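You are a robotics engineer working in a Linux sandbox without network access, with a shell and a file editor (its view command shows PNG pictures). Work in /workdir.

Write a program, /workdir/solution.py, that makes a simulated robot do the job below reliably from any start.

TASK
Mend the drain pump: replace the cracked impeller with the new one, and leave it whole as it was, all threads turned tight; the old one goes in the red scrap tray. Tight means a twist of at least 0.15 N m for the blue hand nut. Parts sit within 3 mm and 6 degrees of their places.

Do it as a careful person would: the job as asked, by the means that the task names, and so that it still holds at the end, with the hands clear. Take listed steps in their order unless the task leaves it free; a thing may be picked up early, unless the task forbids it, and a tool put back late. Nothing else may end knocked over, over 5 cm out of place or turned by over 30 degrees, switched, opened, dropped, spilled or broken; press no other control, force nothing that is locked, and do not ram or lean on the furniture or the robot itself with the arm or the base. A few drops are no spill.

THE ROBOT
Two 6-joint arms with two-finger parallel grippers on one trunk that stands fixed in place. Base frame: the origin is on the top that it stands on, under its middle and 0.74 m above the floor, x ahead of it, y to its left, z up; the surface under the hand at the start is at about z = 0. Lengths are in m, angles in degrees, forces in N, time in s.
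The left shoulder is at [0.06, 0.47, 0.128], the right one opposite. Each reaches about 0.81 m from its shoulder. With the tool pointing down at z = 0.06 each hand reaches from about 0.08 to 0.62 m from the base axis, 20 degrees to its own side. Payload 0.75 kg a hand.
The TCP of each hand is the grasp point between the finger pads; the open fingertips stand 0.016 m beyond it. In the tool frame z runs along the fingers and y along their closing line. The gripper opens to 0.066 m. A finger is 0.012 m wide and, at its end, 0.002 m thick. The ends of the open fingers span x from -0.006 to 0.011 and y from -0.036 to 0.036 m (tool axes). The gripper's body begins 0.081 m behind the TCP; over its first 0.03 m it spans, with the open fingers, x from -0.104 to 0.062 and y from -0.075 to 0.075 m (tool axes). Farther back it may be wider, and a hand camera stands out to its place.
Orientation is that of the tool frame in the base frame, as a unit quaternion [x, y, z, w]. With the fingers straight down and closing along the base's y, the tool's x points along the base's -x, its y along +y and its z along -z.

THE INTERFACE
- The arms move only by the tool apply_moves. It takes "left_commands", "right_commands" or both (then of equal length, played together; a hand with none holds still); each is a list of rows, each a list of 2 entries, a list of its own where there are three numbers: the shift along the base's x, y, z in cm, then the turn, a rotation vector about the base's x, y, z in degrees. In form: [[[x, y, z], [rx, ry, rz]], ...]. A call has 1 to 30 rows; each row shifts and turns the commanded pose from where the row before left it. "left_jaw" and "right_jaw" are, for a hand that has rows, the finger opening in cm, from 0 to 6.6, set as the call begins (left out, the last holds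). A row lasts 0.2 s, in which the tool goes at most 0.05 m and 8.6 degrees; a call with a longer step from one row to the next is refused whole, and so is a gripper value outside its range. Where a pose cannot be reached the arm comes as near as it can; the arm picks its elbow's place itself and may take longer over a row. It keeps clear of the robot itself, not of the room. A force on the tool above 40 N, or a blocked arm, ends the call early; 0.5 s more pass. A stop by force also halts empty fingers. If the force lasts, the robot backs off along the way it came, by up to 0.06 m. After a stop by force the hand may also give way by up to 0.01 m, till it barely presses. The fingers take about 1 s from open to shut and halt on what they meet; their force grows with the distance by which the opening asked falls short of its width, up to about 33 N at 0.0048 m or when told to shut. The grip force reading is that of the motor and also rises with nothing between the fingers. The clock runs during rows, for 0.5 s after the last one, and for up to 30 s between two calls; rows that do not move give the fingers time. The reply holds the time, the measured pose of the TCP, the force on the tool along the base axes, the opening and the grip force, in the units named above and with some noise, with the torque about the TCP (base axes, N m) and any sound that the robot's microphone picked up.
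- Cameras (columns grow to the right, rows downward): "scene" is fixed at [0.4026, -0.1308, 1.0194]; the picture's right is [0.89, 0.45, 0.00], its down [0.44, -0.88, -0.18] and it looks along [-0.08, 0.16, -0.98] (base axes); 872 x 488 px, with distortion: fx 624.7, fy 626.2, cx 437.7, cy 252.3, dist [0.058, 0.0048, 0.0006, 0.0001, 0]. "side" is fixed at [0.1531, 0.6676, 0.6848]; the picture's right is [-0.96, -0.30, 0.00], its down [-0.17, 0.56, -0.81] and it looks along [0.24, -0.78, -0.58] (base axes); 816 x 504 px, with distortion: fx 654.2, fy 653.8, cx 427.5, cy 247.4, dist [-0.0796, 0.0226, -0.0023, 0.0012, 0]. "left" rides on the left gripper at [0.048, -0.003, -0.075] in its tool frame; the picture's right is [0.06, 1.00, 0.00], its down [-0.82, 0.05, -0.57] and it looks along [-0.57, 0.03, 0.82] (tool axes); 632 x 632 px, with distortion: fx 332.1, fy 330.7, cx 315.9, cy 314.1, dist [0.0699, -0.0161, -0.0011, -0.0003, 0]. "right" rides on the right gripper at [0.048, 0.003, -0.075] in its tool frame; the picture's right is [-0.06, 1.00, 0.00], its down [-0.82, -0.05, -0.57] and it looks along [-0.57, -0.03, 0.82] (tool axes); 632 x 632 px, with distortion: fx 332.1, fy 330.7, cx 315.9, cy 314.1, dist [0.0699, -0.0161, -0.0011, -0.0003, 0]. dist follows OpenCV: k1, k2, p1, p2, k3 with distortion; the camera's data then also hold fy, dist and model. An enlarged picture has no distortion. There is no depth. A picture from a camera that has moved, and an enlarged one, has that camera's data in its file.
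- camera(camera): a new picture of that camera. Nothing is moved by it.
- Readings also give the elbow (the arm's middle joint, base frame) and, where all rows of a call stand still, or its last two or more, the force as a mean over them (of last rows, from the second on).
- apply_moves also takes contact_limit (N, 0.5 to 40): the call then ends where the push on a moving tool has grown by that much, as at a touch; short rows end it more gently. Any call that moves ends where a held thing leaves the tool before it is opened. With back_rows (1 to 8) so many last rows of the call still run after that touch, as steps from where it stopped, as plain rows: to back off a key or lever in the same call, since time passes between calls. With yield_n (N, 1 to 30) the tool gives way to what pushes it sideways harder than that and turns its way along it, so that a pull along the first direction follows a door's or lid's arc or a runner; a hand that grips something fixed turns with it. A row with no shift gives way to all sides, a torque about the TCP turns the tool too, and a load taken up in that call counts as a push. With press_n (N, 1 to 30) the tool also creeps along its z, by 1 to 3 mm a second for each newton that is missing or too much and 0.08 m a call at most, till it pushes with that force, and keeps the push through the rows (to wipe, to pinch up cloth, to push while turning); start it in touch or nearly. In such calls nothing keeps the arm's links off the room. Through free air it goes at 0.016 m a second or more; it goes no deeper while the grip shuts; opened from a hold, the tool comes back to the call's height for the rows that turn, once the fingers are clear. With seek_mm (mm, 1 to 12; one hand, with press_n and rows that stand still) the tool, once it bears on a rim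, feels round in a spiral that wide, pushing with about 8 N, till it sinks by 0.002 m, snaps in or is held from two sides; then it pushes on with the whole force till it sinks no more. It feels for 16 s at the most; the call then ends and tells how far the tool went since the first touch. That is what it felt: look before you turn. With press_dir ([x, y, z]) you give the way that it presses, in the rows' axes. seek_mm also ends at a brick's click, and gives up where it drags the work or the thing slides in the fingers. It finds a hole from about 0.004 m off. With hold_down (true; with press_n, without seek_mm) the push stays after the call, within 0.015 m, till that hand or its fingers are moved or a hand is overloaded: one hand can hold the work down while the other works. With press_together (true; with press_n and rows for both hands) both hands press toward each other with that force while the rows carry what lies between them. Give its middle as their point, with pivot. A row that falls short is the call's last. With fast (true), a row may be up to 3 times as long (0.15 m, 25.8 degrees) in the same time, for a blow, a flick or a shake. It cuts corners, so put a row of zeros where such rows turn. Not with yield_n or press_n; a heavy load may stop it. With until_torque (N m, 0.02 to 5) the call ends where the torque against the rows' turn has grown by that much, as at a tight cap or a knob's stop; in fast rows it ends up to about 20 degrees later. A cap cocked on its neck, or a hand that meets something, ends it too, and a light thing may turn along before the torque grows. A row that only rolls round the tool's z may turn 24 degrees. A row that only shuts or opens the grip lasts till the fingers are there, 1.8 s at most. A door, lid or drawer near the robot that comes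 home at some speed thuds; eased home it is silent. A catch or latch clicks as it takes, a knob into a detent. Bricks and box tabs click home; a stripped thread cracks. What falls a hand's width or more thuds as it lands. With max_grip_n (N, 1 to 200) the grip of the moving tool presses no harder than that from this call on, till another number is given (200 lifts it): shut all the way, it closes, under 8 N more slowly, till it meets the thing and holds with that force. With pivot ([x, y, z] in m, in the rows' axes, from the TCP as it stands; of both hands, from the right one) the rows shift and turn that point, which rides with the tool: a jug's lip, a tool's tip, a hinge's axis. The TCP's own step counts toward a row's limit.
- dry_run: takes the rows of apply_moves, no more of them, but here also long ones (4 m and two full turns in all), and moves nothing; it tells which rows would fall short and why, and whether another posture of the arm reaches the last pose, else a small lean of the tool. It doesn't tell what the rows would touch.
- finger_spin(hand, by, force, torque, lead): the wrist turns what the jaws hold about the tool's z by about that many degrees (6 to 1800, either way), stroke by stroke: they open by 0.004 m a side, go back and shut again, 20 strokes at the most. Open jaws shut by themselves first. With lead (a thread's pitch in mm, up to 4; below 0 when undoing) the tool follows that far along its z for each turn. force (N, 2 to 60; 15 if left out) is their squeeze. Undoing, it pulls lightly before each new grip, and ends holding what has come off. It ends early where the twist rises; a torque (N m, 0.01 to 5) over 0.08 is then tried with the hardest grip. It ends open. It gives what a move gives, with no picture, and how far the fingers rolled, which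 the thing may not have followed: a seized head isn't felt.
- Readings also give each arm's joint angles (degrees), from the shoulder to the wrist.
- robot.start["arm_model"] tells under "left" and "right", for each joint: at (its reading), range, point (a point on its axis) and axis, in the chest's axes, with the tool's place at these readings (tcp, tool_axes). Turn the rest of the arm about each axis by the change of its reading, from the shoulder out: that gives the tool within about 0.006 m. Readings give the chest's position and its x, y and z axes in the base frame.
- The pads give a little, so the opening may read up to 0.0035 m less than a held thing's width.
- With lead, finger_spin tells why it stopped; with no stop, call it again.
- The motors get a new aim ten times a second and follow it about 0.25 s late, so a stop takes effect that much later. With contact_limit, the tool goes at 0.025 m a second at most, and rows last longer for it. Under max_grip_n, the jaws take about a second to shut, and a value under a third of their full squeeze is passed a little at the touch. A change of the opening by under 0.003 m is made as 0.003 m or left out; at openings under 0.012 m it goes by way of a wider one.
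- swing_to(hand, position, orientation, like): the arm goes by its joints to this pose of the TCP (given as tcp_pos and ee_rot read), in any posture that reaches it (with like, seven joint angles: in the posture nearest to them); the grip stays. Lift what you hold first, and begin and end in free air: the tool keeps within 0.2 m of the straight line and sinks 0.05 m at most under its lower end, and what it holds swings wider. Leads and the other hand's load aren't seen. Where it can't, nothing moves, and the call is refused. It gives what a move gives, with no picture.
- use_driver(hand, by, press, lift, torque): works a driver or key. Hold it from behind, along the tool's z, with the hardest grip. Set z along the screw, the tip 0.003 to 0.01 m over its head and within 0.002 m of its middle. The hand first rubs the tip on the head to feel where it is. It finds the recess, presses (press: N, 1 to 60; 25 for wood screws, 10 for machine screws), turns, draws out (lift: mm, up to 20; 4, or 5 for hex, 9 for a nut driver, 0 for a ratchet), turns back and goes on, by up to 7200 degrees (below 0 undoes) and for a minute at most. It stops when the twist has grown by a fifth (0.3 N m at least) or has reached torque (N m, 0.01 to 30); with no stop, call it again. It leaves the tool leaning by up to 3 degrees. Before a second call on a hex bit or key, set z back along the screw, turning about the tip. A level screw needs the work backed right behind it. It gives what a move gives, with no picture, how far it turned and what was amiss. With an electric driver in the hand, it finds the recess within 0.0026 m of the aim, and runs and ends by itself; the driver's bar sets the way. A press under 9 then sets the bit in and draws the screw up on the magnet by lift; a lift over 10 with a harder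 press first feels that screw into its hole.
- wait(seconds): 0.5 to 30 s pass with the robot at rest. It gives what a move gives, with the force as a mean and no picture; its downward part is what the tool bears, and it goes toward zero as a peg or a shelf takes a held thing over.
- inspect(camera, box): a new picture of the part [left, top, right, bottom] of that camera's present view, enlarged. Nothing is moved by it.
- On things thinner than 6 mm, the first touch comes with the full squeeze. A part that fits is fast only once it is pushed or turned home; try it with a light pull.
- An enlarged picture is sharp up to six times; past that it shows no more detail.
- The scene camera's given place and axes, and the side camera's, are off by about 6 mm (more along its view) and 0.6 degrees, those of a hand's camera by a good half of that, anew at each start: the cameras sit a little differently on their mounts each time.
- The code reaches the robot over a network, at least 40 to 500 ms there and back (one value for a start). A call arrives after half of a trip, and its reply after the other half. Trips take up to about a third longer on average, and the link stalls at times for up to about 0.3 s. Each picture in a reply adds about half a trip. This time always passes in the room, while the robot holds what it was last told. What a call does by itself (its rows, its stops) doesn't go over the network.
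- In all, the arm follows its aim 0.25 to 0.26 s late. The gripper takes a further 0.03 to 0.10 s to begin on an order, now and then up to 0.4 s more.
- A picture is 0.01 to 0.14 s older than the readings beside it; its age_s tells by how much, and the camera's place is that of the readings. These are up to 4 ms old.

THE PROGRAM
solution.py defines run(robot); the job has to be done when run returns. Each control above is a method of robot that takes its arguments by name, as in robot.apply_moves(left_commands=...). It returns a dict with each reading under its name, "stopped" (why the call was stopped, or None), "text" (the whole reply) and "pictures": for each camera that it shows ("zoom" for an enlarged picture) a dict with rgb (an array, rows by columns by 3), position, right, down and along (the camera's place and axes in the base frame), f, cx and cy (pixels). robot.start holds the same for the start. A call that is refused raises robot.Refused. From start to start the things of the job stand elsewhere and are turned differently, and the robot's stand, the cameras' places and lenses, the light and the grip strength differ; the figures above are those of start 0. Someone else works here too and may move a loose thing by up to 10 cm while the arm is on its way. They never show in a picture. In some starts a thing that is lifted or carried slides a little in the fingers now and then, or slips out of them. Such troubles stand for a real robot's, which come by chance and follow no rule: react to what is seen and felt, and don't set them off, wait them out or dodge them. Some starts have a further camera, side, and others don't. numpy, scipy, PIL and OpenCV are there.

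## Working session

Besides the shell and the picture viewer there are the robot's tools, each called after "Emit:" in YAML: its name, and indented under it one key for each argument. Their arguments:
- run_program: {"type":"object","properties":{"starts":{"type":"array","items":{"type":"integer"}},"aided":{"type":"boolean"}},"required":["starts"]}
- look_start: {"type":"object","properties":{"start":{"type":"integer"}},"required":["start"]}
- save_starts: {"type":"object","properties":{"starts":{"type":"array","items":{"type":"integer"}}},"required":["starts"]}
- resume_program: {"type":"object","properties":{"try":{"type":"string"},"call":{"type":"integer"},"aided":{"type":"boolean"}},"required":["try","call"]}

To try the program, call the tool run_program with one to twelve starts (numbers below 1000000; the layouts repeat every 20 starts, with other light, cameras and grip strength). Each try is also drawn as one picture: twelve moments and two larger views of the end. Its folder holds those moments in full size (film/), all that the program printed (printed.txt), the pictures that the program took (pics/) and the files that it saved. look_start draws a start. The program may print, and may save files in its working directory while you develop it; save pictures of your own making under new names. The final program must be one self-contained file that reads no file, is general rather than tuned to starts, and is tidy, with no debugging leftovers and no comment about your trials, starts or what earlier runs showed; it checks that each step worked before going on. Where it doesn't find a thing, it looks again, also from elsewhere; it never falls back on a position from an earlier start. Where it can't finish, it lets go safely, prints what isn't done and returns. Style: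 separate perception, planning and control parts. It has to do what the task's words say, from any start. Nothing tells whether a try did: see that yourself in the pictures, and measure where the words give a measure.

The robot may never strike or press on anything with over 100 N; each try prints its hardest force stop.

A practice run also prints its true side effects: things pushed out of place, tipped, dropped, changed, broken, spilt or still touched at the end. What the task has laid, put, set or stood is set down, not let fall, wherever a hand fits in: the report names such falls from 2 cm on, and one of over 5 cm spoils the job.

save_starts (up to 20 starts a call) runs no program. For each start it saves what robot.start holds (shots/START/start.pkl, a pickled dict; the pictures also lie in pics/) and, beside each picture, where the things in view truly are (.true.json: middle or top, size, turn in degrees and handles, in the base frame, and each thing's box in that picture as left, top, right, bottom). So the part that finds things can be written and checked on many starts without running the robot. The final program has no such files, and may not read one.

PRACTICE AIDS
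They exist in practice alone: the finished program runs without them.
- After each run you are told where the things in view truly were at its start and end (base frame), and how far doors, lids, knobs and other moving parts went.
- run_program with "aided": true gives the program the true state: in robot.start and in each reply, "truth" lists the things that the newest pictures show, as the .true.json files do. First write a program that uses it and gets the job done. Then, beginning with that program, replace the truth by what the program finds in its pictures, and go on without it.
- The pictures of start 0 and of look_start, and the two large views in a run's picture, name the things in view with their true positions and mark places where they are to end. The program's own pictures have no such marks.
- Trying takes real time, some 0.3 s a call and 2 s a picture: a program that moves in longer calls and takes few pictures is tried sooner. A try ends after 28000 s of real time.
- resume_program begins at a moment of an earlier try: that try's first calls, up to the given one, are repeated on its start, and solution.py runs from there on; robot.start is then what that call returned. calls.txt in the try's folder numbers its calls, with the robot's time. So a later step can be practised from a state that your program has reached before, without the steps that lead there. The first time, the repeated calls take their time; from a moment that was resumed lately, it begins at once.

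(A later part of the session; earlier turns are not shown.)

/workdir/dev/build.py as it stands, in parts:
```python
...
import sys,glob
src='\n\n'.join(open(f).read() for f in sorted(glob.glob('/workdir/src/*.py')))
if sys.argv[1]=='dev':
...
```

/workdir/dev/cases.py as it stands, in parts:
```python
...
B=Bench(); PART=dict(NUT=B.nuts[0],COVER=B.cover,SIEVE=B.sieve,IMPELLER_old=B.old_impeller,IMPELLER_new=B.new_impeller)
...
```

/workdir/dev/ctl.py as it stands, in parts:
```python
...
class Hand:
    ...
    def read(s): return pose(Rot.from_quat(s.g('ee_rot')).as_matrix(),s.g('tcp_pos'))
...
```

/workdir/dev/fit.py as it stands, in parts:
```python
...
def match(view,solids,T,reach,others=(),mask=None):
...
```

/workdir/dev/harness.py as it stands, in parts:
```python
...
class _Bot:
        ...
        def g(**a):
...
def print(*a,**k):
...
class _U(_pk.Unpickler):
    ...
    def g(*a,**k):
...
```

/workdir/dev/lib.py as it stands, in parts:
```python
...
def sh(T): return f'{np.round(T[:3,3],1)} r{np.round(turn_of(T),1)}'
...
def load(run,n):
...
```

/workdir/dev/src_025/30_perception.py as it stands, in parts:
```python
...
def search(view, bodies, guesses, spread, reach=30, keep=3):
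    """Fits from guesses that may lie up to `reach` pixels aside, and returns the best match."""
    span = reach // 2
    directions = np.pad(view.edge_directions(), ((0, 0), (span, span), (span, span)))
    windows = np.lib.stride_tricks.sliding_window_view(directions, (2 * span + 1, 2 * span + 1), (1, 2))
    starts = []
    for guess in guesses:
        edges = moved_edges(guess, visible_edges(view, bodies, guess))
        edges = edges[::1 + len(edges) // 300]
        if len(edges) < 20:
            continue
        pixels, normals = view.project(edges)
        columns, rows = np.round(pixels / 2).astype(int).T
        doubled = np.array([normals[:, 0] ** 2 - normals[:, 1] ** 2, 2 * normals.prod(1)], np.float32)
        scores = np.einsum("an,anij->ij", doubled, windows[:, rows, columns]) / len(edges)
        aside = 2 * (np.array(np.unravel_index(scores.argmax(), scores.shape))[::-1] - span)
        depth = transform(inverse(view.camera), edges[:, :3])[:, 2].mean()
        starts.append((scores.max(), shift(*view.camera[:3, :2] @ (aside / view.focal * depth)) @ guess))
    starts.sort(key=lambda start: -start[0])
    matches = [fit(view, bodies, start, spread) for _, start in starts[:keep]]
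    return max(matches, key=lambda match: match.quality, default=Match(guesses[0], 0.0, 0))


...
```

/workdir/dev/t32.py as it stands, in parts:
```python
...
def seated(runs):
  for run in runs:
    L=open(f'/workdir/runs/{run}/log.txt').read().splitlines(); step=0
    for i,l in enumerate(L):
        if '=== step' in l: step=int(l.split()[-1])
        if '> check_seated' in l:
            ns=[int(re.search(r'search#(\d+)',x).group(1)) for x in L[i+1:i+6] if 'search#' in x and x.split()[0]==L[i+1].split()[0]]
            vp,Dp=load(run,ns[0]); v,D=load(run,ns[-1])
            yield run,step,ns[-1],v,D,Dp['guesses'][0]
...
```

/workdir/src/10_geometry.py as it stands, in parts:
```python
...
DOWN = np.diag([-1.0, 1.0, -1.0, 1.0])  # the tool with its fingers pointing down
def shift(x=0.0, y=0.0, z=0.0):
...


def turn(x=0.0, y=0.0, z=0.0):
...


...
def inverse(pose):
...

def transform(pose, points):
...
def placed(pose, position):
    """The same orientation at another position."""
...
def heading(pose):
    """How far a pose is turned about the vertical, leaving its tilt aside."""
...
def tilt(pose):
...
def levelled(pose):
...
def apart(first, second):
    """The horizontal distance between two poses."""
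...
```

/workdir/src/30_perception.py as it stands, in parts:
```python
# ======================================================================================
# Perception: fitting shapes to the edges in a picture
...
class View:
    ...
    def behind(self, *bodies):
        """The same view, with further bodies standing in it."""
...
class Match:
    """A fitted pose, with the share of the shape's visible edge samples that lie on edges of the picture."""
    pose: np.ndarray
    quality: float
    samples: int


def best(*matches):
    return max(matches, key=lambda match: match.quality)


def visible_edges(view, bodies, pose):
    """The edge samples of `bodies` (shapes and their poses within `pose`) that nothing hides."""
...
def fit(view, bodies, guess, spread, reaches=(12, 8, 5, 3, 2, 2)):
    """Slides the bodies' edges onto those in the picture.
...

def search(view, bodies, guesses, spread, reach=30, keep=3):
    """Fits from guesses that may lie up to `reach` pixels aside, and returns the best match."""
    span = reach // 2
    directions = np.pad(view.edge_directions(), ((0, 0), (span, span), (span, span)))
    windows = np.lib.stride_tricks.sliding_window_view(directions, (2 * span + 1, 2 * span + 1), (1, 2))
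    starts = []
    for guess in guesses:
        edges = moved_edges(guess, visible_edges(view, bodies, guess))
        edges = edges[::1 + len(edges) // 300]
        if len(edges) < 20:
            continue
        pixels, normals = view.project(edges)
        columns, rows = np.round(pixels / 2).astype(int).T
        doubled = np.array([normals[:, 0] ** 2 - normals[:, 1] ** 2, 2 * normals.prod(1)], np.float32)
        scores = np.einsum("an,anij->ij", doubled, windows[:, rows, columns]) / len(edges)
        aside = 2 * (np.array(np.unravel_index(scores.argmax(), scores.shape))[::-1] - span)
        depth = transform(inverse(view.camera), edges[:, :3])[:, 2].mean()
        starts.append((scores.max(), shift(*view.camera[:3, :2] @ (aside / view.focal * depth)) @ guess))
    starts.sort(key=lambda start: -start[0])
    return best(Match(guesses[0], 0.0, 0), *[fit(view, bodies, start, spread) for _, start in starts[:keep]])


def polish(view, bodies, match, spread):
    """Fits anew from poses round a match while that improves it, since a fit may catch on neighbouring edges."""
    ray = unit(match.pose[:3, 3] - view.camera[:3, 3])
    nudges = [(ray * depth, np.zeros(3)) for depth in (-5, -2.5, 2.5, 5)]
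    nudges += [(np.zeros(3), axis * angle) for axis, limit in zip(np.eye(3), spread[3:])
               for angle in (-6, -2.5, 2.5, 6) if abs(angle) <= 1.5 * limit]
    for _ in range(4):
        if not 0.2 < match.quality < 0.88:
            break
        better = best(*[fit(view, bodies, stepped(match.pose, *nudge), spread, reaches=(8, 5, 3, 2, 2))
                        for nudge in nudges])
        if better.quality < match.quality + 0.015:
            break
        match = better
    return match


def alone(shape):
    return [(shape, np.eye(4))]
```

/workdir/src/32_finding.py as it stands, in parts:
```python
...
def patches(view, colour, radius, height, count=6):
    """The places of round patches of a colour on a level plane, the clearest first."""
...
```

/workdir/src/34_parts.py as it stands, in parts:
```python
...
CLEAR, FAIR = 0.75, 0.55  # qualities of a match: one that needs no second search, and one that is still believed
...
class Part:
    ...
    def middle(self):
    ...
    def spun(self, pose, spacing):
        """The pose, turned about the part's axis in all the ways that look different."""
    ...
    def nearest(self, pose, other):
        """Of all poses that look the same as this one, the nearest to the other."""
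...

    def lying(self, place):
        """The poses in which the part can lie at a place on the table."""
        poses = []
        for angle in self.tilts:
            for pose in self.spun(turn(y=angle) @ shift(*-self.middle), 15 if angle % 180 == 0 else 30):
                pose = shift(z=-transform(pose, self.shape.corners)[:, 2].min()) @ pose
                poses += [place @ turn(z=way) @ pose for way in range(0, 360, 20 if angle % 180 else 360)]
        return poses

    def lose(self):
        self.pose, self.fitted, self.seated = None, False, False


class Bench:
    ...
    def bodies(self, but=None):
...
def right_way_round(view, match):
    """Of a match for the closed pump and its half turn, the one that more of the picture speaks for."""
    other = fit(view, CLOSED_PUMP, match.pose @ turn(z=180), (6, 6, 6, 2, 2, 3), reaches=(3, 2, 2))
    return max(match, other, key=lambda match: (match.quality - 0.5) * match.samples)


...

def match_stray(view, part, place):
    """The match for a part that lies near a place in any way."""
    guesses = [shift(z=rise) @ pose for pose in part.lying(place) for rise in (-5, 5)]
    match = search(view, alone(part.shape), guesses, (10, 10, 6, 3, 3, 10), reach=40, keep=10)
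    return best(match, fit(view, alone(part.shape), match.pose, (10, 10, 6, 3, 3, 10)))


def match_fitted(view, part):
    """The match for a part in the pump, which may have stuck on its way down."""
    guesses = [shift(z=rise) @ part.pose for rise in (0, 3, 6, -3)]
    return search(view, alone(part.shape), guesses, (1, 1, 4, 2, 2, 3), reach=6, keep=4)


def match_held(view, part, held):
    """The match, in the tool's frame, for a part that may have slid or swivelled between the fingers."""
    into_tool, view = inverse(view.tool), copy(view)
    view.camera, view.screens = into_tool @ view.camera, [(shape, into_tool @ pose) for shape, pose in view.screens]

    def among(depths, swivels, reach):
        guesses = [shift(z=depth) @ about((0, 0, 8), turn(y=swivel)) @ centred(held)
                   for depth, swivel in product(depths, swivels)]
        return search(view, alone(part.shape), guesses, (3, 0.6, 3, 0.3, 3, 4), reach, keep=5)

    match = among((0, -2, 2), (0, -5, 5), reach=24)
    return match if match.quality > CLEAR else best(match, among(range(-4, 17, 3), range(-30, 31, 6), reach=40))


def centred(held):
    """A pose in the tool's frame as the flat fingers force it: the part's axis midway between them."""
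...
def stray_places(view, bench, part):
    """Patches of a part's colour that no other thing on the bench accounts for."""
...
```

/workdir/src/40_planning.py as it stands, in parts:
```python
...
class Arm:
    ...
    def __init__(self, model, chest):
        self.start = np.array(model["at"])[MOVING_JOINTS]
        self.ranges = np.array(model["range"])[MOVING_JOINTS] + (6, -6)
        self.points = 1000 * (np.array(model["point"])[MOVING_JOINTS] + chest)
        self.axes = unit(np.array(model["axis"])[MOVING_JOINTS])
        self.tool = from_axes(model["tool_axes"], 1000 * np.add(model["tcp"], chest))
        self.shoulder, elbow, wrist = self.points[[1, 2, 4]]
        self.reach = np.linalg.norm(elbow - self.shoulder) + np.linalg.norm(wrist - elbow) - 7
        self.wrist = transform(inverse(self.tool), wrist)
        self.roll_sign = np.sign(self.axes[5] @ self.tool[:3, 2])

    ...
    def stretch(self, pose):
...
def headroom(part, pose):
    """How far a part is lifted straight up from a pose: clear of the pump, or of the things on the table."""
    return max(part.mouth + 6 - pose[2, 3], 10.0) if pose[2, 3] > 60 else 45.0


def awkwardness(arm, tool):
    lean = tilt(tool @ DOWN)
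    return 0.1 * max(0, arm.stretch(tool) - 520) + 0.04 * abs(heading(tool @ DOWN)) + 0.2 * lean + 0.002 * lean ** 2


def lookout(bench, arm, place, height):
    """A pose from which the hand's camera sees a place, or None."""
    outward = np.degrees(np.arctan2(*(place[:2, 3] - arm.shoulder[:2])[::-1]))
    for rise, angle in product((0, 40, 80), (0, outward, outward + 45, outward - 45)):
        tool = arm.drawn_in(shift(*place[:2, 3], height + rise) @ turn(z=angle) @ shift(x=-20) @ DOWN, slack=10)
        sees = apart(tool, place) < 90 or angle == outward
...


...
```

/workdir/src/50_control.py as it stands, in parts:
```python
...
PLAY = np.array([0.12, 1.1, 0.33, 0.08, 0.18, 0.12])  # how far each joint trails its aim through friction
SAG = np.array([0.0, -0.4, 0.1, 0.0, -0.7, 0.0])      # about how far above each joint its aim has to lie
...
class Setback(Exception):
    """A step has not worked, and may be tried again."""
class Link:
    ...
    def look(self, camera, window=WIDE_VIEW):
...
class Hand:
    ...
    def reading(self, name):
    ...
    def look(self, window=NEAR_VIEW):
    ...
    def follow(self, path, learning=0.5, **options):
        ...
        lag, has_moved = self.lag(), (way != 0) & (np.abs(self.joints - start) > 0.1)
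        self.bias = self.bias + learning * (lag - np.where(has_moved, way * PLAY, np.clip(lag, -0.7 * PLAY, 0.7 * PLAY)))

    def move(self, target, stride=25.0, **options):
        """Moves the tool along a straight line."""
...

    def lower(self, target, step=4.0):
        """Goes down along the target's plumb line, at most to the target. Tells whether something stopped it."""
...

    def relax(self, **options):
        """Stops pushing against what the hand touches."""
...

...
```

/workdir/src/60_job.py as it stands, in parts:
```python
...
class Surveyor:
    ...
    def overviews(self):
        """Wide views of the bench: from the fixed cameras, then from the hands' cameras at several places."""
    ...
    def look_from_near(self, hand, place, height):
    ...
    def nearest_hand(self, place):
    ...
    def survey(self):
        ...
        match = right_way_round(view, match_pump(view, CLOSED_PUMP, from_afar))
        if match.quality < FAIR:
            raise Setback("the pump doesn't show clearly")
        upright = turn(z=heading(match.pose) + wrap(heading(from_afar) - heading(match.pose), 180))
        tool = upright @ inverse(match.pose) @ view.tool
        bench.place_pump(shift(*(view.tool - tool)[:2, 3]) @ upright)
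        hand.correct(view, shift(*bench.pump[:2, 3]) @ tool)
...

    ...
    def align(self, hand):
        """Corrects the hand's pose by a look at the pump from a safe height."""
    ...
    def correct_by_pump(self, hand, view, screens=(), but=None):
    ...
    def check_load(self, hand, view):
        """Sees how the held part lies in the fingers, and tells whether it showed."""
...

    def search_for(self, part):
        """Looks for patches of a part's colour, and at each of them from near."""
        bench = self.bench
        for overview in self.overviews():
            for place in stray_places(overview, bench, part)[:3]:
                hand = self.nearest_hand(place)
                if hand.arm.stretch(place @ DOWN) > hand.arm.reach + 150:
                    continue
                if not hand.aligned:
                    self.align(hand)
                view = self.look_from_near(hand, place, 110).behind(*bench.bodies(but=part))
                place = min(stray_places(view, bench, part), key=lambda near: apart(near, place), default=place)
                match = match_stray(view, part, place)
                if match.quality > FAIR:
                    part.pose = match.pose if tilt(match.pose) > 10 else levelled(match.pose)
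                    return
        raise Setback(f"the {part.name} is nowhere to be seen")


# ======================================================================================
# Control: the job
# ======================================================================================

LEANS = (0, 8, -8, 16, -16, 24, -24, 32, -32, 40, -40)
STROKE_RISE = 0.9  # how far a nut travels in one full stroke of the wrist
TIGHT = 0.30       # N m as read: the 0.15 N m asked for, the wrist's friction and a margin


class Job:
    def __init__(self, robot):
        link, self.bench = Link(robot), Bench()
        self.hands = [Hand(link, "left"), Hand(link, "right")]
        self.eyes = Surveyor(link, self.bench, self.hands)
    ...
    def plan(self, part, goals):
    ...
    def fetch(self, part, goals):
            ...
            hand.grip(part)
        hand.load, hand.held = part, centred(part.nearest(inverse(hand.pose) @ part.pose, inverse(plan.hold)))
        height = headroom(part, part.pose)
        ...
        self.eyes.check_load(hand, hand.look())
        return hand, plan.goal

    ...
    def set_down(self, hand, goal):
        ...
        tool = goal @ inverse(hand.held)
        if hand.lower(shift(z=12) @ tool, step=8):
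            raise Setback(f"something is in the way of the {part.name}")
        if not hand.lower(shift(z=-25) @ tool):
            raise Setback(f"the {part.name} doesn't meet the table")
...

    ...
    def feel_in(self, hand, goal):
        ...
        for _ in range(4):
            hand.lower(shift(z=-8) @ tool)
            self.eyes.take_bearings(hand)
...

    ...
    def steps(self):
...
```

```bash
cd /workdir; cat > dev/ed.py <<'E'
def sub(f,a,b):
    f='/workdir/src/'+f if '/' not in f else f
    s=open(f).read(); assert s.count(a)==1,(f,s.count(a),a); open(f,'w').write(s.replace(a,b))
def between(f,a,b,new):
    """replace from the start of a up to (not including) b"""
    f='/workdir/src/'+f if '/' not in f else f
    s=open(f).read(); assert s.count(a)==1,(f,s.count(a),a); i=s.index(a); j=s.index(b,i+len(a)) if b else len(s); open(f,'w').write(s[:i]+new+s[j:])
E
cd dev; python3 - <<'E'
from ed import *
f='30_perception.py'
s=open('/workdir/src/'+f).read()
i=s.index('def polish'); j=s.index('def alone'); pol=s[i:j]; s=s[:i]+s[j:]
s=s.replace('def search(',pol+'def search(')
s=s.replace('''    return best(Match(guesses[0], 0.0, 0), *[fit(view, bodies, start, spread) for _, start in starts[:keep]])
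''','''    matches = [fit(view, bodies, start, spread) for _, start in starts[:keep]]
    return polish(view, bodies, best(Match(guesses[0], 0.0, 0), *matches), spread)
''')
s=s.replace('''    samples: int

''','''    samples: int

    @property
    def support(self):
        """How much of the picture speaks for the match; this compares matches that show different edges."""
        return (self.quality - 0.45) * self.samples

''')
open('/workdir/src/'+f,'w').write(s)
f='34_parts.py'
between(f,'    def lying(self, place):','    def lose','''    def lying(self, place, angle):
        """The poses in which the part can lie at a place, tilted by an angle."""
        poses = []
        for pose in self.spun(turn(y=angle) @ shift(*-self.middle), 15 if angle == 0 else 30):
            pose = shift(z=-transform(pose, self.shape.corners)[:, 2].min()) @ pose
            poses += [place @ turn(z=way) @ pose for way in range(0, 360, 20 if angle % 180 else 360)]
        return poses

''')
sub(f,'key=lambda match: (match.quality - 0.5) * match.samples)','key=lambda match: match.support)')
between(f,'def match_stray','def match_fitted','''def match_stray(view, part, places):
    """The match for a part that lies in any way near one of the places."""
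    matches = [search(view, alone(part.shape), part.lying(shift(z=rise) @ place, angle), (10, 10, 6, 3, 3, 10), reach=40)
               for place, angle, rise in product(places, part.tilts, (-5, 5))]
    return max([Match(np.eye(4), 0.0, 0), *matches], key=lambda match: match.support)


def match_fallen_back(view, part, pump):
    """The match for a part that has come to rest at or over its place in the pump, perhaps askew."""
    seat, leans = pump @ part.seat, [(0, 0), (12, 0), (-12, 0), (0, 12), (0, -12)]
    guesses = [shift(z=rise) @ pose @ turn(*lean) for pose in part.spun(seat, 15)
               for rise, lean in product(np.arange(0, part.mouth - seat[2, 3] + 6, 6), leans)]
    return search(view, alone(part.shape), guesses, (8, 8, 6, 8, 8, 8), reach=50, keep=10)


''')
sub(f,'(3, 0.6, 3, 0.3, 3, 4)','(3, 0.6, 3, 0.8, 3, 4)')
sub(f,'range(-4, 17, 3)','range(-8, 17, 3)')
sub(f,'''    return match if match.quality > CLEAR else best(''','''    return match if match.quality > 0.65 else best(''')
f='40_planning.py'
sub(f,'np.linalg.norm(wrist - elbow) - 7','np.linalg.norm(wrist - elbow) - 18')
between(f,'def awkwardness','def lookout','''def awkwardness(arm, tool):
    strain = np.interp(arm.reach - arm.stretch(tool), (0, 30, 70), (18, 4, 0))
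    return strain + np.interp(tilt(tool @ DOWN), (0, 32, 90), (0, 8, 40)) + 0.04 * abs(heading(tool @ DOWN))


''')
sub(f,'max(part.mouth + 6 - pose[2, 3], 10.0)','max(part.mouth + 8 - pose[2, 3], 10.0)')
f='50_control.py'
between(f,'    def lower(self','    def relax','''    def creep(self, target, step, force, lag=8.0):
        """Goes up or down the target's plumb line in steps. Tells whether something held it back before the target."""
        start = self.pose[2, 3] - target[2, 3]
        for height in np.linspace(start, 0, int(np.ceil(abs(start) / step)) + 1)[1:]:
            self.move(shift(z=height) @ target, learning=0)
            resistance = np.sign(start) * np.array([self.reading("contact_force")[2],
                                                    self.pose[2, 3] - target[2, 3] - height])
            if (resistance > (force, lag)).any():
                return True
        return False

''')
sub(f,'''        self.bias = self.bias + learning * (lag - np.where(has_moved, way * PLAY, np.clip(lag, -0.7 * PLAY, 0.7 * PLAY)))
''','''        friction = np.where(has_moved, way * PLAY, np.clip(lag, -0.7 * PLAY, 0.7 * PLAY))
        self.bias = np.clip(self.bias + learning * (lag - friction), SAG - 2.5, SAG + 2.5)
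''')
f='60_job.py'
between(f,'    def search_for(self','# ======','''    def search_for(self, part):
        """Looks for patches of a part's colour and at each of them from near, and looks into the pump."""
        for count, overview in enumerate(self.overviews()):
            places = stray_places(overview, self.bench, part)[:3]
            if any(self.finds_at(part, place) for place in places) or (count == 0 and self.finds_on_pump(part)):
                return
        raise Setback(f"the {part.name} is nowhere to be seen")

    def finds_at(self, part, place):
        hand = self.nearest_hand(place)
        if hand.arm.stretch(place @ DOWN) > hand.arm.reach + 150 or lookout(self.bench, hand.arm, place, 110) is None:
            return False
        if not hand.aligned:
            self.align(hand)
        view = self.look_from_near(hand, place, 110).behind(*self.bench.bodies(but=part))
        places = [near for near in stray_places(view, self.bench, part) if apart(near, place) < 60]
        return part.take_pose(match_stray(view, part, places[:2] or [place]))

    def finds_on_pump(self, part):
        pump, hand = self.bench.pump, self.nearest_hand(self.bench.pump)
        view = self.correct_by_pump(hand, self.look_from_near(hand, pump, part.mouth + part.grip_height + 40))
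        view = view.behind(*self.bench.bodies(but=part))
        places = [shift(z=100) @ place for place in patches(view, part.colour, part.radius, 100 + part.middle[2])]
        matches = [match_fallen_back(view, part, pump),
                   match_stray(view, part, [place for place in places if apart(place, pump) < 90][:3])]
        if not part.take_pose(max(matches, key=lambda match: match.support)):
            return False
        part.fitted = apart(part.pose, pump @ part.seat) < 2.5 and tilt(part.pose) < 5
        return True


''')
sub(f,'''        if match.quality < FAIR:
            part.lose()
            raise Setback(f"the {part.name} isn't where it was")
        part.pose = part.nearest(match.pose if tilt(match.pose) > 10 else levelled(match.pose), part.pose)
''','''        if not part.take_pose(match):
            part.lose()
            raise Setback(f"the {part.name} isn't where it was")
''')
sub('34_parts.py','''    def lose(self):''','''    def take_pose(self, match):
        """Takes its pose from a match, if that can be believed."""
        if match.quality < FAIR or match.samples < 40:
            return False
        pose = levelled(match.pose) if tilt(match.pose) < 6 else match.pose
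        self.pose = self.nearest(pose, turn(z=0) if self.pose is None and tilt(pose) < 6 else pose if self.pose is None else self.pose)
        return True

    def lose(self):''')
sub('34_parts.py','''        self.pose = self.nearest(pose, turn(z=0) if self.pose is None and tilt(pose) < 6 else pose if self.pose is None else self.pose)
''','''        self.pose = pose if self.pose is None else self.nearest(pose, self.pose)
''')
between(f,'        hand.load, hand.held = part, centred(part.nearest','        return hand, plan.goal','''        held = centred(part.nearest(inverse(hand.pose) @ part.pose, inverse(plan.hold)))
        lifted, step = shift(z=headroom(part, part.pose)) @ part.pose, 7 if part.pose[2, 3] > 60 else 50
        part.lose()
        if hand.creep(placed(hand.pose, (lifted @ inverse(held))[:3, 3]), step, force=30, lag=15):
            raise Setback(f"the {part.name} doesn't come away")
        hand.load, hand.held = part, held
        self.eyes.check_load(hand, hand.look())
''')
sub(f,'hand.lower(shift(z=12) @ tool, step=8)','hand.creep(shift(z=10) @ tool, step=9, force=10, lag=14)')
sub(f,'hand.lower(shift(z=-25) @ tool)','hand.creep(shift(z=-25) @ tool, step=3, force=8)')
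sub(f,'hand.lower(shift(z=-8) @ tool)','hand.creep(shift(z=-10) @ tool, step=3.5, force=14, lag=7)')
E
cd ..; sed -n '/def fetch/,/return hand/p' src/60_job.py; python3 dev/build.py dev; cd dev; cat > t46.py <<'E'
from cases import *
import time
for k,n in ((20,6),(21,6),(22,7),(23,6),(26,5),(27,5),(28,6),(34,6),(38,4)):
    v,D=load(f'026_start{k}',n); g=D['guesses'][0]; t=time.time()
    m=match_stray(v,B.new_impeller,[shift(*g[:2,3])]); print(k,f'{m.quality:.2f} {m.samples}',sh(m.pose),round(time.time()-t,1))
E
python3 t46.py
```

```text
    def fetch(self, part, goals):
        """Picks a part up, and returns the hand that holds it and its goal."""
        plan = self.reach_for(part, goals)
        hand = plan.hand
        if part.thread and part.fitted:
            self.unscrew(hand, part)
        else:
            hand.grip(part)
        held = centred(part.nearest(inverse(hand.pose) @ part.pose, inverse(plan.hold)))
        lifted, step = shift(z=headroom(part, part.pose)) @ part.pose, 7 if part.pose[2, 3] > 60 else 50
        part.lose()
        if hand.creep(placed(hand.pose, (lifted @ inverse(held))[:3, 3]), step, force=30, lag=15):
            raise Setback(f"the {part.name} doesn't come away")
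        hand.load, hand.held = part, held
        self.eyes.check_load(hand, hand.look())
        return hand, plan.goal
20 0.84 225 [471.9  -7.8  -0.1] r[-0.5 -0.8 33.6] 1.7
21 0.96 228 [225.9 -77.8   1.8] r[-0.4 -0.8 51.1] 0.8
22 0.94 229 [  94.8 -108.9   -1. ] r[0.5 0.7 9.5] 1.6
23 0.96 229 [175.8 107.2   0.8] r[ 0.9 -0.5 12.9] 1.6
26 0.96 230 [242.2 -57.3   0.9] r[-0.  -0.8  9.3] 1.1
27 0.95 228 [404.4  62.8   1.3] r[-0.3 -1.  35.5] 1.2
28 0.93 233 [ 97.6 108.8   1. ] r[-0.4 -0.4  9.1] 1.2
34 0.94 231 [155.1 -42.9   0.9] r[-0.2 -0.7 36.5] 1.4
38 1.00 229 [427.6  28.9   0.9] r[-0.1 -0.4 -7.2] 1.1
```

Emit:
run_program:
  starts: [40,41,42,46,47,48,54,58,44,50,52,57]
  aided: true

```text
start 40: the program ran to its end; ended at 941 s after 755 calls; force stops 0; side effects: none; picture: runs/027_start40/film.png
truly, at the start (base frame, m): new impeller middle [0.47, -0.011, 0.014], turned -56.0 degrees; fluff sieve middle [0.33, 0.05, 0.103], turned -90.0 degrees; pump cover middle [0.33, 0.05, 0.121], turned -90.0 degrees; blue hand nut middle [0.33, 0.116, 0.113], turned -90.0 degrees; blue hand nut middle [0.33, -0.016, 0.113], turned -90.0 degrees; red scrap tray top [0.441, -0.142, 0.003], turned -90.0 degrees; red scrap tray middle [0.441, -0.142, 0.018], turned -90.0 degrees
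truly, at the end (base frame, m): new impeller middle [0.331, 0.05, 0.092], turned -31.0 degrees; fluff sieve middle [0.33, 0.05, 0.103], turned -90.0 degrees; pump cover middle [0.331, 0.049, 0.121], turned -90.0 degrees; blue hand nut middle [0.33, 0.116, 0.113], turned -124.0 degrees; blue hand nut middle [0.33, -0.016, 0.113], turned -173.0 degrees; cracked impeller middle [0.445, -0.146, 0.018], turned -152.0 degrees; red scrap tray top [0.441, -0.142, 0.003], turned -90.0 degrees
595 Setback: the hand nut isn't where it was.
755 DONE

start 41: the program ran to its end; ended at 976 s after 656 calls; force stops 0; side effects: none; picture: runs/027_start41/film.png
truly, at the start (base frame, m): new impeller middle [0.227, -0.075, 0.014], turned 140.0 degrees; fluff sieve middle [0.33, 0.05, 0.103], turned -90.0 degrees; pump cover middle [0.33, 0.05, 0.121], turned -90.0 degrees; blue hand nut middle [0.33, 0.116, 0.113], turned -90.0 degrees; blue hand nut middle [0.33, -0.016, 0.113], turned -90.0 degrees; red scrap tray top [0.417, -0.151, 0.003], turned 41.0 degrees; red scrap tray middle [0.417, -0.151, 0.018], turned 41.0 degrees; leaflet middle [0.657, -0.02, 0.133], turned -83.0 degrees
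truly, at the end (base frame, m): new impeller middle [0.331, 0.05, 0.092], turned -150.0 degrees; fluff sieve middle [0.33, 0.05, 0.103], turned -90.0 degrees; pump cover middle [0.33, 0.05, 0.121], turned -90.0 degrees; blue hand nut middle [0.33, 0.116, 0.113], turned -125.0 degrees; blue hand nut middle [0.33, -0.016, 0.113], turned 101.0 degrees; cracked impeller middle [0.423, -0.151, 0.018], turned -140.0 degrees; red scrap tray top [0.417, -0.151, 0.003], turned 41.0 degrees; red scrap tray middle [0.417, -0.151, 0.018], turned 41.0 degrees
656 DONE

start 42: the program ran to its end; ended at 1180 s after 975 calls; force stops 0; side effects: none; picture: runs/027_start42/film.png
truly, at the start (base frame, m): new impeller middle [0.097, -0.111, 0.014], turned 160.0 degrees; fluff sieve middle [0.28, 0.05, 0.103], turned -90.0 degrees; pump cover middle [0.28, 0.05, 0.121], turned -90.0 degrees; blue hand nut middle [0.28, 0.116, 0.113], turned -90.0 degrees; blue hand nut middle [0.28, -0.016, 0.113], turned -90.0 degrees; red scrap tray top [0.28, -0.29, 0.003], turned -90.0 degrees; red scrap tray middle [0.28, -0.29, 0.018], turned -90.0 degrees; leaflet middle [0.66, 0.093, 0.133], turned -88.0 degrees
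truly, at the end (base frame, m): new impeller middle [0.28, 0.049, 0.092], turned 89.0 degrees; fluff sieve middle [0.28, 0.049, 0.103], turned -89.0 degrees; pump cover middle [0.281, 0.049, 0.121], turned -90.0 degrees; blue hand nut middle [0.28, 0.116, 0.113], turned -126.0 degrees; blue hand nut middle [0.28, -0.016, 0.113], turned -4.0 degrees; cracked impeller middle [0.276, -0.293, 0.018], turned -117.0 degrees; red scrap tray top [0.28, -0.29, 0.003], turned -90.0 degrees; red scrap tray middle [0.28, -0.29, 0.018], turned -90.0 degrees
169 Setback: the right hand was held up (stopped in row 3 (right hand): the held thing left the tool; the commanded pose is now the me
241 Setback: the right hand was held up (stopped in row 1 (right hand): the held thing left the tool; the commanded pose is now the me
379 Setback: the cracked impeller isn't where it was.
555 Setback: the sieve doesn't sit on its place.
607 Setback: the sieve doesn't sit on its place.
975 DONE

start 46: the program ran to its end; ended at 1043 s after 659 calls; force stops 0; side effects: none; picture: runs/027_start46/film.png
truly, at the start (base frame, m): new impeller middle [0.237, -0.052, 0.014], turned 159.0 degrees; fluff sieve middle [0.33, 0.0, 0.103], turned -90.0 degrees; pump cover middle [0.33, 0.0, 0.121], turned -90.0 degrees; blue hand nut middle [0.33, 0.066, 0.113], turned -90.0 degrees; blue hand nut middle [0.33, -0.066, 0.113], turned -90.0 degrees; red scrap tray top [0.439, -0.184, 0.003], turned -97.0 degrees; red scrap tray middle [0.439, -0.184, 0.018], turned -97.0 degrees
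truly, at the end (base frame, m): new impeller middle [0.33, 0.0, 0.092], turned -152.0 degrees; fluff sieve middle [0.33, 0.0, 0.103], turned -90.0 degrees; pump cover middle [0.33, 0.001, 0.121], turned -90.0 degrees; blue hand nut middle [0.33, 0.066, 0.113], turned 150.0 degrees; blue hand nut middle [0.33, -0.066, 0.113], turned 108.0 degrees; cracked impeller middle [0.443, -0.182, 0.018], turned -97.0 degrees; red scrap tray top [0.439, -0.184, 0.003], turned -97.0 degrees; red scrap tray middle [0.439, -0.184, 0.018], turned -97.0 degrees
659 DONE

start 47: the program ran to its end; ended at 1101 s after 765 calls; force stops 0; side effects: none; picture: runs/027_start47/film.png
truly, at the start (base frame, m): new impeller middle [0.409, 0.072, 0.014], turned -115.0 degrees; fluff sieve middle [0.28, 0.1, 0.103], turned -90.0 degrees; pump cover middle [0.28, 0.1, 0.121], turned -90.0 degrees; blue hand nut middle [0.28, 0.166, 0.113], turned -90.0 degrees; blue hand nut middle [0.28, 0.034, 0.113], turned -90.0 degrees; red scrap tray top [0.28, -0.24, 0.003], turned -90.0 degrees; red scrap tray middle [0.28, -0.24, 0.018], turned -90.0 degrees; leaflet middle [0.596, 0.177, 0.133], turned -95.0 degrees
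truly, at the end (base frame, m): new impeller middle [0.28, 0.1, 0.092], turned 29.0 degrees; fluff sieve middle [0.28, 0.099, 0.103], turned -90.0 degrees; pump cover middle [0.28, 0.1, 0.121], turned -90.0 degrees; blue hand nut middle [0.28, 0.166, 0.113], turned -78.0 degrees; blue hand nut middle [0.28, 0.034, 0.113], turned 121.0 degrees; cracked impeller middle [0.287, -0.241, 0.018], turned -153.0 degrees; red scrap tray top [0.28, -0.24, 0.003], turned -90.0 degrees; red scrap tray middle [0.28, -0.24, 0.018], turned -90.0 degrees
41 Setback: the left hand was held up (stopped in row 4 (left hand): the held thing left the tool; the commanded pose is now the meas
765 DONE

start 48: the program ran to its end; ended at 1078 s after 743 calls; force stops 0; side effects: none; picture: runs/027_start48/film.png
truly, at the start (base frame, m): new impeller middle [0.1, 0.106, 0.014], turned -21.0 degrees; fluff sieve middle [0.23, 0.1, 0.103], turned -90.0 degrees; pump cover middle [0.23, 0.1, 0.121], turned -90.0 degrees; blue hand nut middle [0.23, 0.166, 0.113], turned -90.0 degrees; blue hand nut middle [0.23, 0.034, 0.113], turned -90.0 degrees; red scrap tray top [0.23, -0.24, 0.003], turned -90.0 degrees; leaflet middle [0.48, 0.2, 0.133], turned -104.0 degrees; red scrap tray middle [0.23, -0.24, 0.018], turned -90.0 degrees
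truly, at the end (base frame, m): new impeller middle [0.231, 0.1, 0.092], turned -30.0 degrees; fluff sieve middle [0.23, 0.101, 0.103], turned -90.0 degrees; pump cover middle [0.23, 0.099, 0.121], turned -90.0 degrees; blue hand nut middle [0.23, 0.166, 0.113], turned -79.0 degrees; blue hand nut middle [0.23, 0.034, 0.113], turned 124.0 degrees; cracked impeller middle [0.234, -0.245, 0.018], turned -151.0 degrees; red scrap tray top [0.23, -0.24, 0.003], turned -90.0 degrees; red scrap tray middle [0.23, -0.24, 0.018], turned -90.0 degrees; leaflet middle [0.48, 0.2, 0.133], turned -104.0 degrees
743 DONE

start 54: the program ran to its end; ended at 1043 s after 834 calls; force stops 0; side effects: none; picture: runs/027_start54/film.png
truly, at the start (base frame, m): new impeller middle [0.152, -0.047, 0.014], turned -173.0 degrees; fluff sieve middle [0.18, 0.1, 0.103], turned -90.0 degrees; pump cover middle [0.18, 0.1, 0.121], turned -90.0 degrees; blue hand nut middle [0.18, 0.166, 0.113], turned -90.0 degrees; blue hand nut middle [0.18, 0.034, 0.113], turned -90.0 degrees; red scrap tray top [0.18, -0.24, 0.003], turned -90.0 degrees; leaflet middle [0.512, 0.081, 0.133], turned -78.0 degrees; red scrap tray middle [0.18, -0.24, 0.018], turned -90.0 degrees
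truly, at the end (base frame, m): new impeller middle [0.18, 0.101, 0.092], turned -151.0 degrees; fluff sieve middle [0.179, 0.1, 0.103], turned -90.0 degrees; pump cover middle [0.181, 0.099, 0.121], turned -90.0 degrees; blue hand nut middle [0.18, 0.166, 0.113], turned -119.0 degrees; blue hand nut middle [0.18, 0.034, 0.113], turned 79.0 degrees; cracked impeller middle [0.186, -0.239, 0.018], turned -178.0 degrees; red scrap tray top [0.18, -0.24, 0.003], turned -90.0 degrees; red scrap tray middle [0.18, -0.24, 0.018], turned -90.0 degrees
424 Setback: the pump doesn't show clearly.
458 Setback: the pump doesn't show clearly.
530 Setback: the cover doesn't sit on its place.
834 DONE

start 58: the program ran to its end; ended at 846 s after 651 calls; force stops 0; side effects: none; picture: runs/027_start58/film.png
truly, at the start (base frame, m): new impeller middle [0.431, 0.03, 0.014], turned -37.0 degrees; fluff sieve middle [0.33, 0.1, 0.103], turned -90.0 degrees; pump cover middle [0.33, 0.1, 0.121], turned -90.0 degrees; blue hand nut middle [0.33, 0.166, 0.113], turned -90.0 degrees; blue hand nut middle [0.33, 0.034, 0.113], turned -90.0 degrees; red scrap tray top [0.33, -0.111, 0.003], turned -6.0 degrees; red scrap tray middle [0.33, -0.111, 0.018], turned -6.0 degrees; leaflet middle [0.674, 0.188, 0.133], turned -76.0 degrees
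truly, at the end (base frame, m): 
204 Setback: the left hand was held up (stopped in row 4 (left hand): the held thing left the tool; the commanded pose is now the meas
340 Setback: the new impeller isn't where it was.
622 Setback: no hand can take the hand nut to its place.
626 Setback: no hand can take the hand nut to its place.
630 Setback: no hand can take the hand nut to its place.
634 Setback: no hand can take the hand nut to its place.
638 Setback: no hand can take the hand nut to its place.
642 Setback: no hand can take the hand nut to its place.
646 Setback: the left hand was held up (out of reach).
650 Setback: no hand can take the hand nut to its place.
651 FAILED at step 10

start 44: the program ran to its end; ended at 837 s after 656 calls; force stops 0; side effects: none; picture: runs/027_start44/film.png
truly, at the start (base frame, m): new impeller middle [0.406, -0.033, 0.014], turned -80.0 degrees; fluff sieve middle [0.33, 0.05, 0.103], turned -90.0 degrees; pump cover middle [0.33, 0.05, 0.121], turned -90.0 degrees; blue hand nut middle [0.33, 0.116, 0.113], turned -90.0 degrees; blue hand nut middle [0.33, -0.016, 0.113], turned -90.0 degrees; red scrap tray top [0.261, -0.156, 0.003], turned 116.0 degrees; red scrap tray middle [0.261, -0.156, 0.018], turned 116.0 degrees; leaflet middle [0.604, 0.085, 0.133], turned -87.0 degrees
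truly, at the end (base frame, m): new impeller middle [0.331, 0.05, 0.092], turned -149.0 degrees; fluff sieve middle [0.33, 0.05, 0.103], turned -90.0 degrees; pump cover middle [0.33, 0.049, 0.121], turned -90.0 degrees; blue hand nut middle [0.33, 0.116, 0.113], turned -129.0 degrees; blue hand nut middle [0.33, -0.016, 0.113], turned 110.0 degrees; cracked impeller middle [0.262, -0.152, 0.018], turned -125.0 degrees; red scrap tray top [0.261, -0.156, 0.003], turned 116.0 degrees; red scrap tray middle [0.261, -0.156, 0.018], turned 116.0 degrees
656 DONE

start 50: the program ran to its end; ended at 971 s after 659 calls; force stops 0; side effects: none; picture: runs/027_start50/film.png
truly, at the start (base frame, m): new impeller middle [0.391, 0.104, 0.014], turned 138.0 degrees; fluff sieve middle [0.28, 0.1, 0.103], turned -90.0 degrees; pump cover middle [0.28, 0.1, 0.121], turned -90.0 degrees; blue hand nut middle [0.28, 0.166, 0.113], turned -90.0 degrees; blue hand nut middle [0.28, 0.034, 0.113], turned -90.0 degrees; red scrap tray top [0.28, -0.24, 0.003], turned -90.0 degrees; red scrap tray middle [0.28, -0.24, 0.018], turned -90.0 degrees; leaflet middle [0.605, -0.023, 0.133], turned -97.0 degrees
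truly, at the end (base frame, m): new impeller middle [0.28, 0.1, 0.092], turned -90.0 degrees; fluff sieve middle [0.28, 0.099, 0.103], turned -90.0 degrees; pump cover middle [0.281, 0.1, 0.121], turned -90.0 degrees; blue hand nut middle [0.28, 0.166, 0.113], turned -125.0 degrees; blue hand nut middle [0.28, 0.034, 0.113], turned -100.0 degrees; cracked impeller middle [0.277, -0.242, 0.018], turned -154.0 degrees; red scrap tray top [0.28, -0.24, 0.003], turned -90.0 degrees; red scrap tray middle [0.28, -0.24, 0.018], turned -90.0 degrees
659 DONE

start 52: the program ran to its end; ended at 1453 s after 922 calls; force stops 0; side effects: none; picture: runs/027_start52/film.png
truly, at the start (base frame, m): new impeller middle [0.127, 0.081, 0.014], turned 35.0 degrees; fluff sieve middle [0.28, 0.1, 0.103], turned -90.0 degrees; pump cover middle [0.28, 0.1, 0.121], turned -90.0 degrees; blue hand nut middle [0.28, 0.166, 0.113], turned -90.0 degrees; blue hand nut middle [0.28, 0.034, 0.113], turned -90.0 degrees; red scrap tray top [0.28, -0.24, 0.003], turned -90.0 degrees; red scrap tray middle [0.28, -0.24, 0.018], turned -90.0 degrees; leaflet middle [0.526, 0.021, 0.133], turned -108.0 degrees
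truly, at the end (base frame, m): new impeller middle [0.281, 0.1, 0.092], turned 24.0 degrees; fluff sieve middle [0.281, 0.1, 0.103], turned -90.0 degrees; pump cover middle [0.281, 0.099, 0.121], turned -90.0 degrees; blue hand nut middle [0.28, 0.166, 0.113], turned -131.0 degrees; blue hand nut middle [0.064, -0.127, 0.013], turned -140.0 degrees; cracked impeller middle [0.287, -0.246, 0.018], turned -157.0 degrees; red scrap tray top [0.28, -0.24, 0.003], turned -90.0 degrees; leaflet middle [0.526, 0.021, 0.133], turned -108.0 degrees; red scrap tray middle [0.28, -0.24, 0.018], turned -90.0 degrees
429 Setback: the left hand was held up (stopped in row 1 (left hand): the held thing left the tool; the commanded pose is now the meas
728 Setback: the fingers didn't close on the hand nut.
758 Setback: the fingers didn't close on the hand nut.
782 Setback: the fingers didn't close on the hand nut.
806 Setback: the fingers didn't close on the hand nut.
834 Setback: the fingers didn't close on the hand nut.
861 Setback: the fingers didn't close on the hand nut.
893 Setback: the fingers didn't close on the hand nut.
921 Setback: the fingers didn't close on the hand nut.
922 FAILED at step 10

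start 57: the program ran to its end; ended at 1082 s after 889 calls; force stops 1, the hardest at 56 N; side effects: dp body is still touched; picture: runs/027_start57/film.png
truly, at the start (base frame, m): new impeller middle [0.305, -0.084, 0.014], turned -148.0 degrees; fluff sieve middle [0.23, 0.1, 0.103], turned -90.0 degrees; pump cover middle [0.23, 0.1, 0.121], turned -90.0 degrees; blue hand nut middle [0.23, 0.166, 0.113], turned -90.0 degrees; blue hand nut middle [0.23, 0.034, 0.113], turned -90.0 degrees; red scrap tray top [0.23, -0.24, 0.003], turned -90.0 degrees; red scrap tray middle [0.23, -0.24, 0.018], turned -90.0 degrees; leaflet middle [0.549, 0.016, 0.133], turned -72.0 degrees
truly, at the end (base frame, m): new impeller middle [0.231, 0.1, 0.092], turned -90.0 degrees; fluff sieve middle [0.23, 0.1, 0.103], turned -90.0 degrees; pump cover middle [0.229, 0.101, 0.121], turned -90.0 degrees; blue hand nut middle [0.23, 0.166, 0.113], turned -104.0 degrees; blue hand nut middle [0.204, 0.025, 0.013], turned -167.0 degrees; cracked impeller middle [0.237, -0.237, 0.018], turned -154.0 degrees; red scrap tray top [0.23, -0.24, 0.003], turned -90.0 degrees; red scrap tray middle [0.23, -0.24, 0.018], turned -90.0 degrees; leaflet middle [0.549, 0.016, 0.133], turned -72.0 degrees
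140 Setback: the left hand was held up (stopped in row 8 (left hand): the force on the tool passed its limit at 56 N (the readings are
704 Setback: the fingers didn't close on the hand nut.
732 Setback: the fingers didn't close on the hand nut.
760 Setback: the fingers didn't close on the hand nut.
785 Setback: the fingers didn't close on the hand nut.
809 Setback: the fingers didn't close on the hand nut.
834 Setback: the fingers didn't close on the hand nut.
860 Setback: the fingers didn't close on the hand nut.
888 Setback: the fingers didn't close on the hand nut.
889 FAILED at step 10
```

```bash
cd /workdir; cat > dev/ctx.py <<'E'
"""ctx.py run call_from call_to : the trace between two calls, compact"""
import sys,re
run,a,b=sys.argv[1],int(sys.argv[2]),int(sys.argv[3]); skip=sys.argv[4] if len(sys.argv)>4 else 'ZZZ'
for l in open(f'/workdir/runs/{run}/log.txt'):
    p=l.split()
    if p and p[0].isdigit() and a<=int(p[0])<=b and not re.search(skip,l):
        l=re.sub(r'\s+',' ',l).replace('[ ','[').replace(' ]',']'); l=re.sub(r'^ ?(\d+) [\d.]+',r'\1',l); print(l[:420 if 'TRUTH' in l else 150])
E
python3 dev/ctx.py 027_start57 128 146; echo; python3 dev/ctx.py 027_start57 680 706; echo;  python3 dev/ctx.py 027_start52 420 431; python3 dev/ctx.py 027_start52 706 729
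```

```text
129 roll -231 [232.6 32.5 130.6] lean[-0.1 0.2] yaw129 F [-0.2 1.6 -0.8] T [0.03, 0.04, 0.05] w 42.7 
133 settle miss [0. 0.1 -4.3] [0.4 0.1 -0.] 
136 roll 323 [231.6 32.3 116.5] lean[-0.1 0.5] yaw91 F [1. 1.1 -3.3] T [-0.14, 0.22, -0.08] w 24.5 
137 step miss [0.1 0.3 -5.] z 116.5 F [-0.6 1.8 -21.5] 
140 STOP stopped in row 8 (left hand): the force on the tool passed its limit at 56 N (the readings are from after the stop); the commanded pose is no
140 !! Setback: the left hand was held up (stopped in row 8 (left hand): the force on the tool passed its limit at 56 N (the readings are from after t
141 TRUTH [('impeller', [305, -84, 14], -148.0, 0), ('ff sieve', [230, 100, 103], -90.0, 0), ('mp cover', [231, 101, 121], -90.0, 0), ('hand nut', [261, 301, 13], -83.0, 0), ('hand nut', [230, 34, 114], -122.0, 0), ('rap tray', [230, -240, 18], -90.0, 0)] 
141 > free_hands 
144 > take_off hand nut 
144 > take_stock 
146 travel left [290.1 470. 300.] lean[0. 0.] yaw0 miss [0.9 -0.2 -2.9] bias [0.1 -0.2 1.5 -0.8 -0.7 0.1] 

681 step miss [-0.2 0.8 5.7] z 147.9 F [-4.7 7.1 -2.6] 
683 roll -323 [232.3 32.8 149.8] lean[-1.6 0.2] yaw129 F [-2.8 8. -4.1] T [-0.13, 0.01, 0.02] w 25.8 
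686 roll 325 [231.9 31.7 157.8] lean[-1.7 0.6] yaw92 F [-1.1 4.7 -1.6] T [0.05, -0.04, 0.01] w 42.8 
690 settle miss [0.3 -1.3 8.3] [0.3 0.2 0.] 
693 step miss [0. 0. 8.7] z 151.7 F [-2.2 4.8 -3.] 
695 roll -324 [232.4 31.4 158.9] lean[-1. -0.6] yaw129 F [-3. 8.6 -4.] T [-0.16, -0.04, 0.02] w 25.7 
697 SOUND ['heard: thud'] 
698 roll 324 [232.3 30.7 176.7] lean[-0.6 -1.2] yaw92 F [-3.3 7.6 -2.9] T [-0.13, -0.1, 0.02] w 42.7 
702 settle miss [0.7 -1.5 11.3] [0. -0.1 -0.] 
704 !! Setback: the fingers didn't close on the hand nut. 
705 TRUTH [('impeller', [231, 100, 92], -90.0, 0), ('ff sieve', [230, 100, 103], -90.0, 0), ('mp cover', [229, 101, 121], -90.0, 0), ('hand nut', [230, 166, 113], -104.0, 0), ('hand nut', [204, 25, 13], -167.0, 90), ('impeller', [237, -237, 18], -154.0, 0), ('rap tray', [230, -240, 18], -90.0, 0)] 
705 > free_hands 

420 search#63 COVER 1 q=0.82 n=425 d [0.5 1.7 0.2] [-1.8 0.8 0.1] at [440.3 400. 1.] 
424 settle miss [-0.5 0. -0.4] [0.3 0.2 0.4] 
427 step miss [0.1 -0.3 0.2] z 100.6 F [-0.3 -0.3 -2.8] 
428 search#64 COVER 1 q=0.13 n=411 d [-2.2 -1. 3.3] [-0.2 -5.6 0.8] at [-2.5 -1. 57.7] 
428 search#65 COVER 1 q=0.18 n=444 d [23.7 -1.2 35.1] [-0.6 20.4 0.5] at [0.3 -1.2 75.1] 
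428 > insert left w=28.0 
429 STOP stopped in row 1 (left hand): the held thing left the tool; the commanded pose is now the measured one 
429 !! Setback: the left hand was held up (stopped in row 1 (left hand): the held thing left the tool; the commanded pose is now the measured one). 
430 TRUTH [('impeller', [281, 100, 92], 24.0, 0), ('ff sieve', [281, 100, 103], -90.0, 0), ('mp cover', [445, 399, 27], -91.0, 0), ('hand nut', [110, 211, 13], -109.0, 0), ('hand nut', [342, 296, 13], -144.0, 0), ('impeller', [287, -246, 18], -157.0, 0), ('rap tray', [280, -240, 18], -90.0, 0)] 
430 > free_hands 
708 settle miss [0.8 -0.6 1.] [-0.2 -0.1 0.] 
708 > screw_on left w=42.5 hand nut 
710 roll 99 [284.4 42. 139.1] lean[-2.4 -0.8] yaw99 F [-1.8 5. -1.] T [0.04, -0.03, -0.03] w 42.5 
714 settle miss [0.4 0.2 5.3] [0.6 0.6 -0.2] 
717 step miss [-0.3 -0.1 6.7] z 151.7 F [-1.5 5.2 -3.4] 
719 roll -323 [284.1 40.6 159.8] lean[-0.8 -1.5] yaw136 F [-3.1 6.6 -3.8] T [-0.17, -0.03, 0.0] w 26.5 
722 roll 324 [283.1 39.2 176.9] lean[-0.3 -2.1] yaw100 F [-1.7 2.7 -0.3] T [0.15, -0.04, 0.05] w 43.5 
726 settle miss [-0.9 0.3 9.4] [0.3 0.3 -0.] 
728 !! Setback: the fingers didn't close on the hand nut. 
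729 TRUTH [('impeller', [281, 100, 92], 24.0, 0), ('ff sieve', [281, 100, 103], -90.0, 0), ('mp cover', [281, 99, 121], -90.0, 0), ('hand nut', [280, 166, 113], -131.0, 0), ('hand nut', [64, -127, 13], -140.0, 90), ('impeller', [287, -246, 18], -157.0, 0), ('rap tray', [280, -240, 18], -90.0, 0)] 
729 > free_hands 
```

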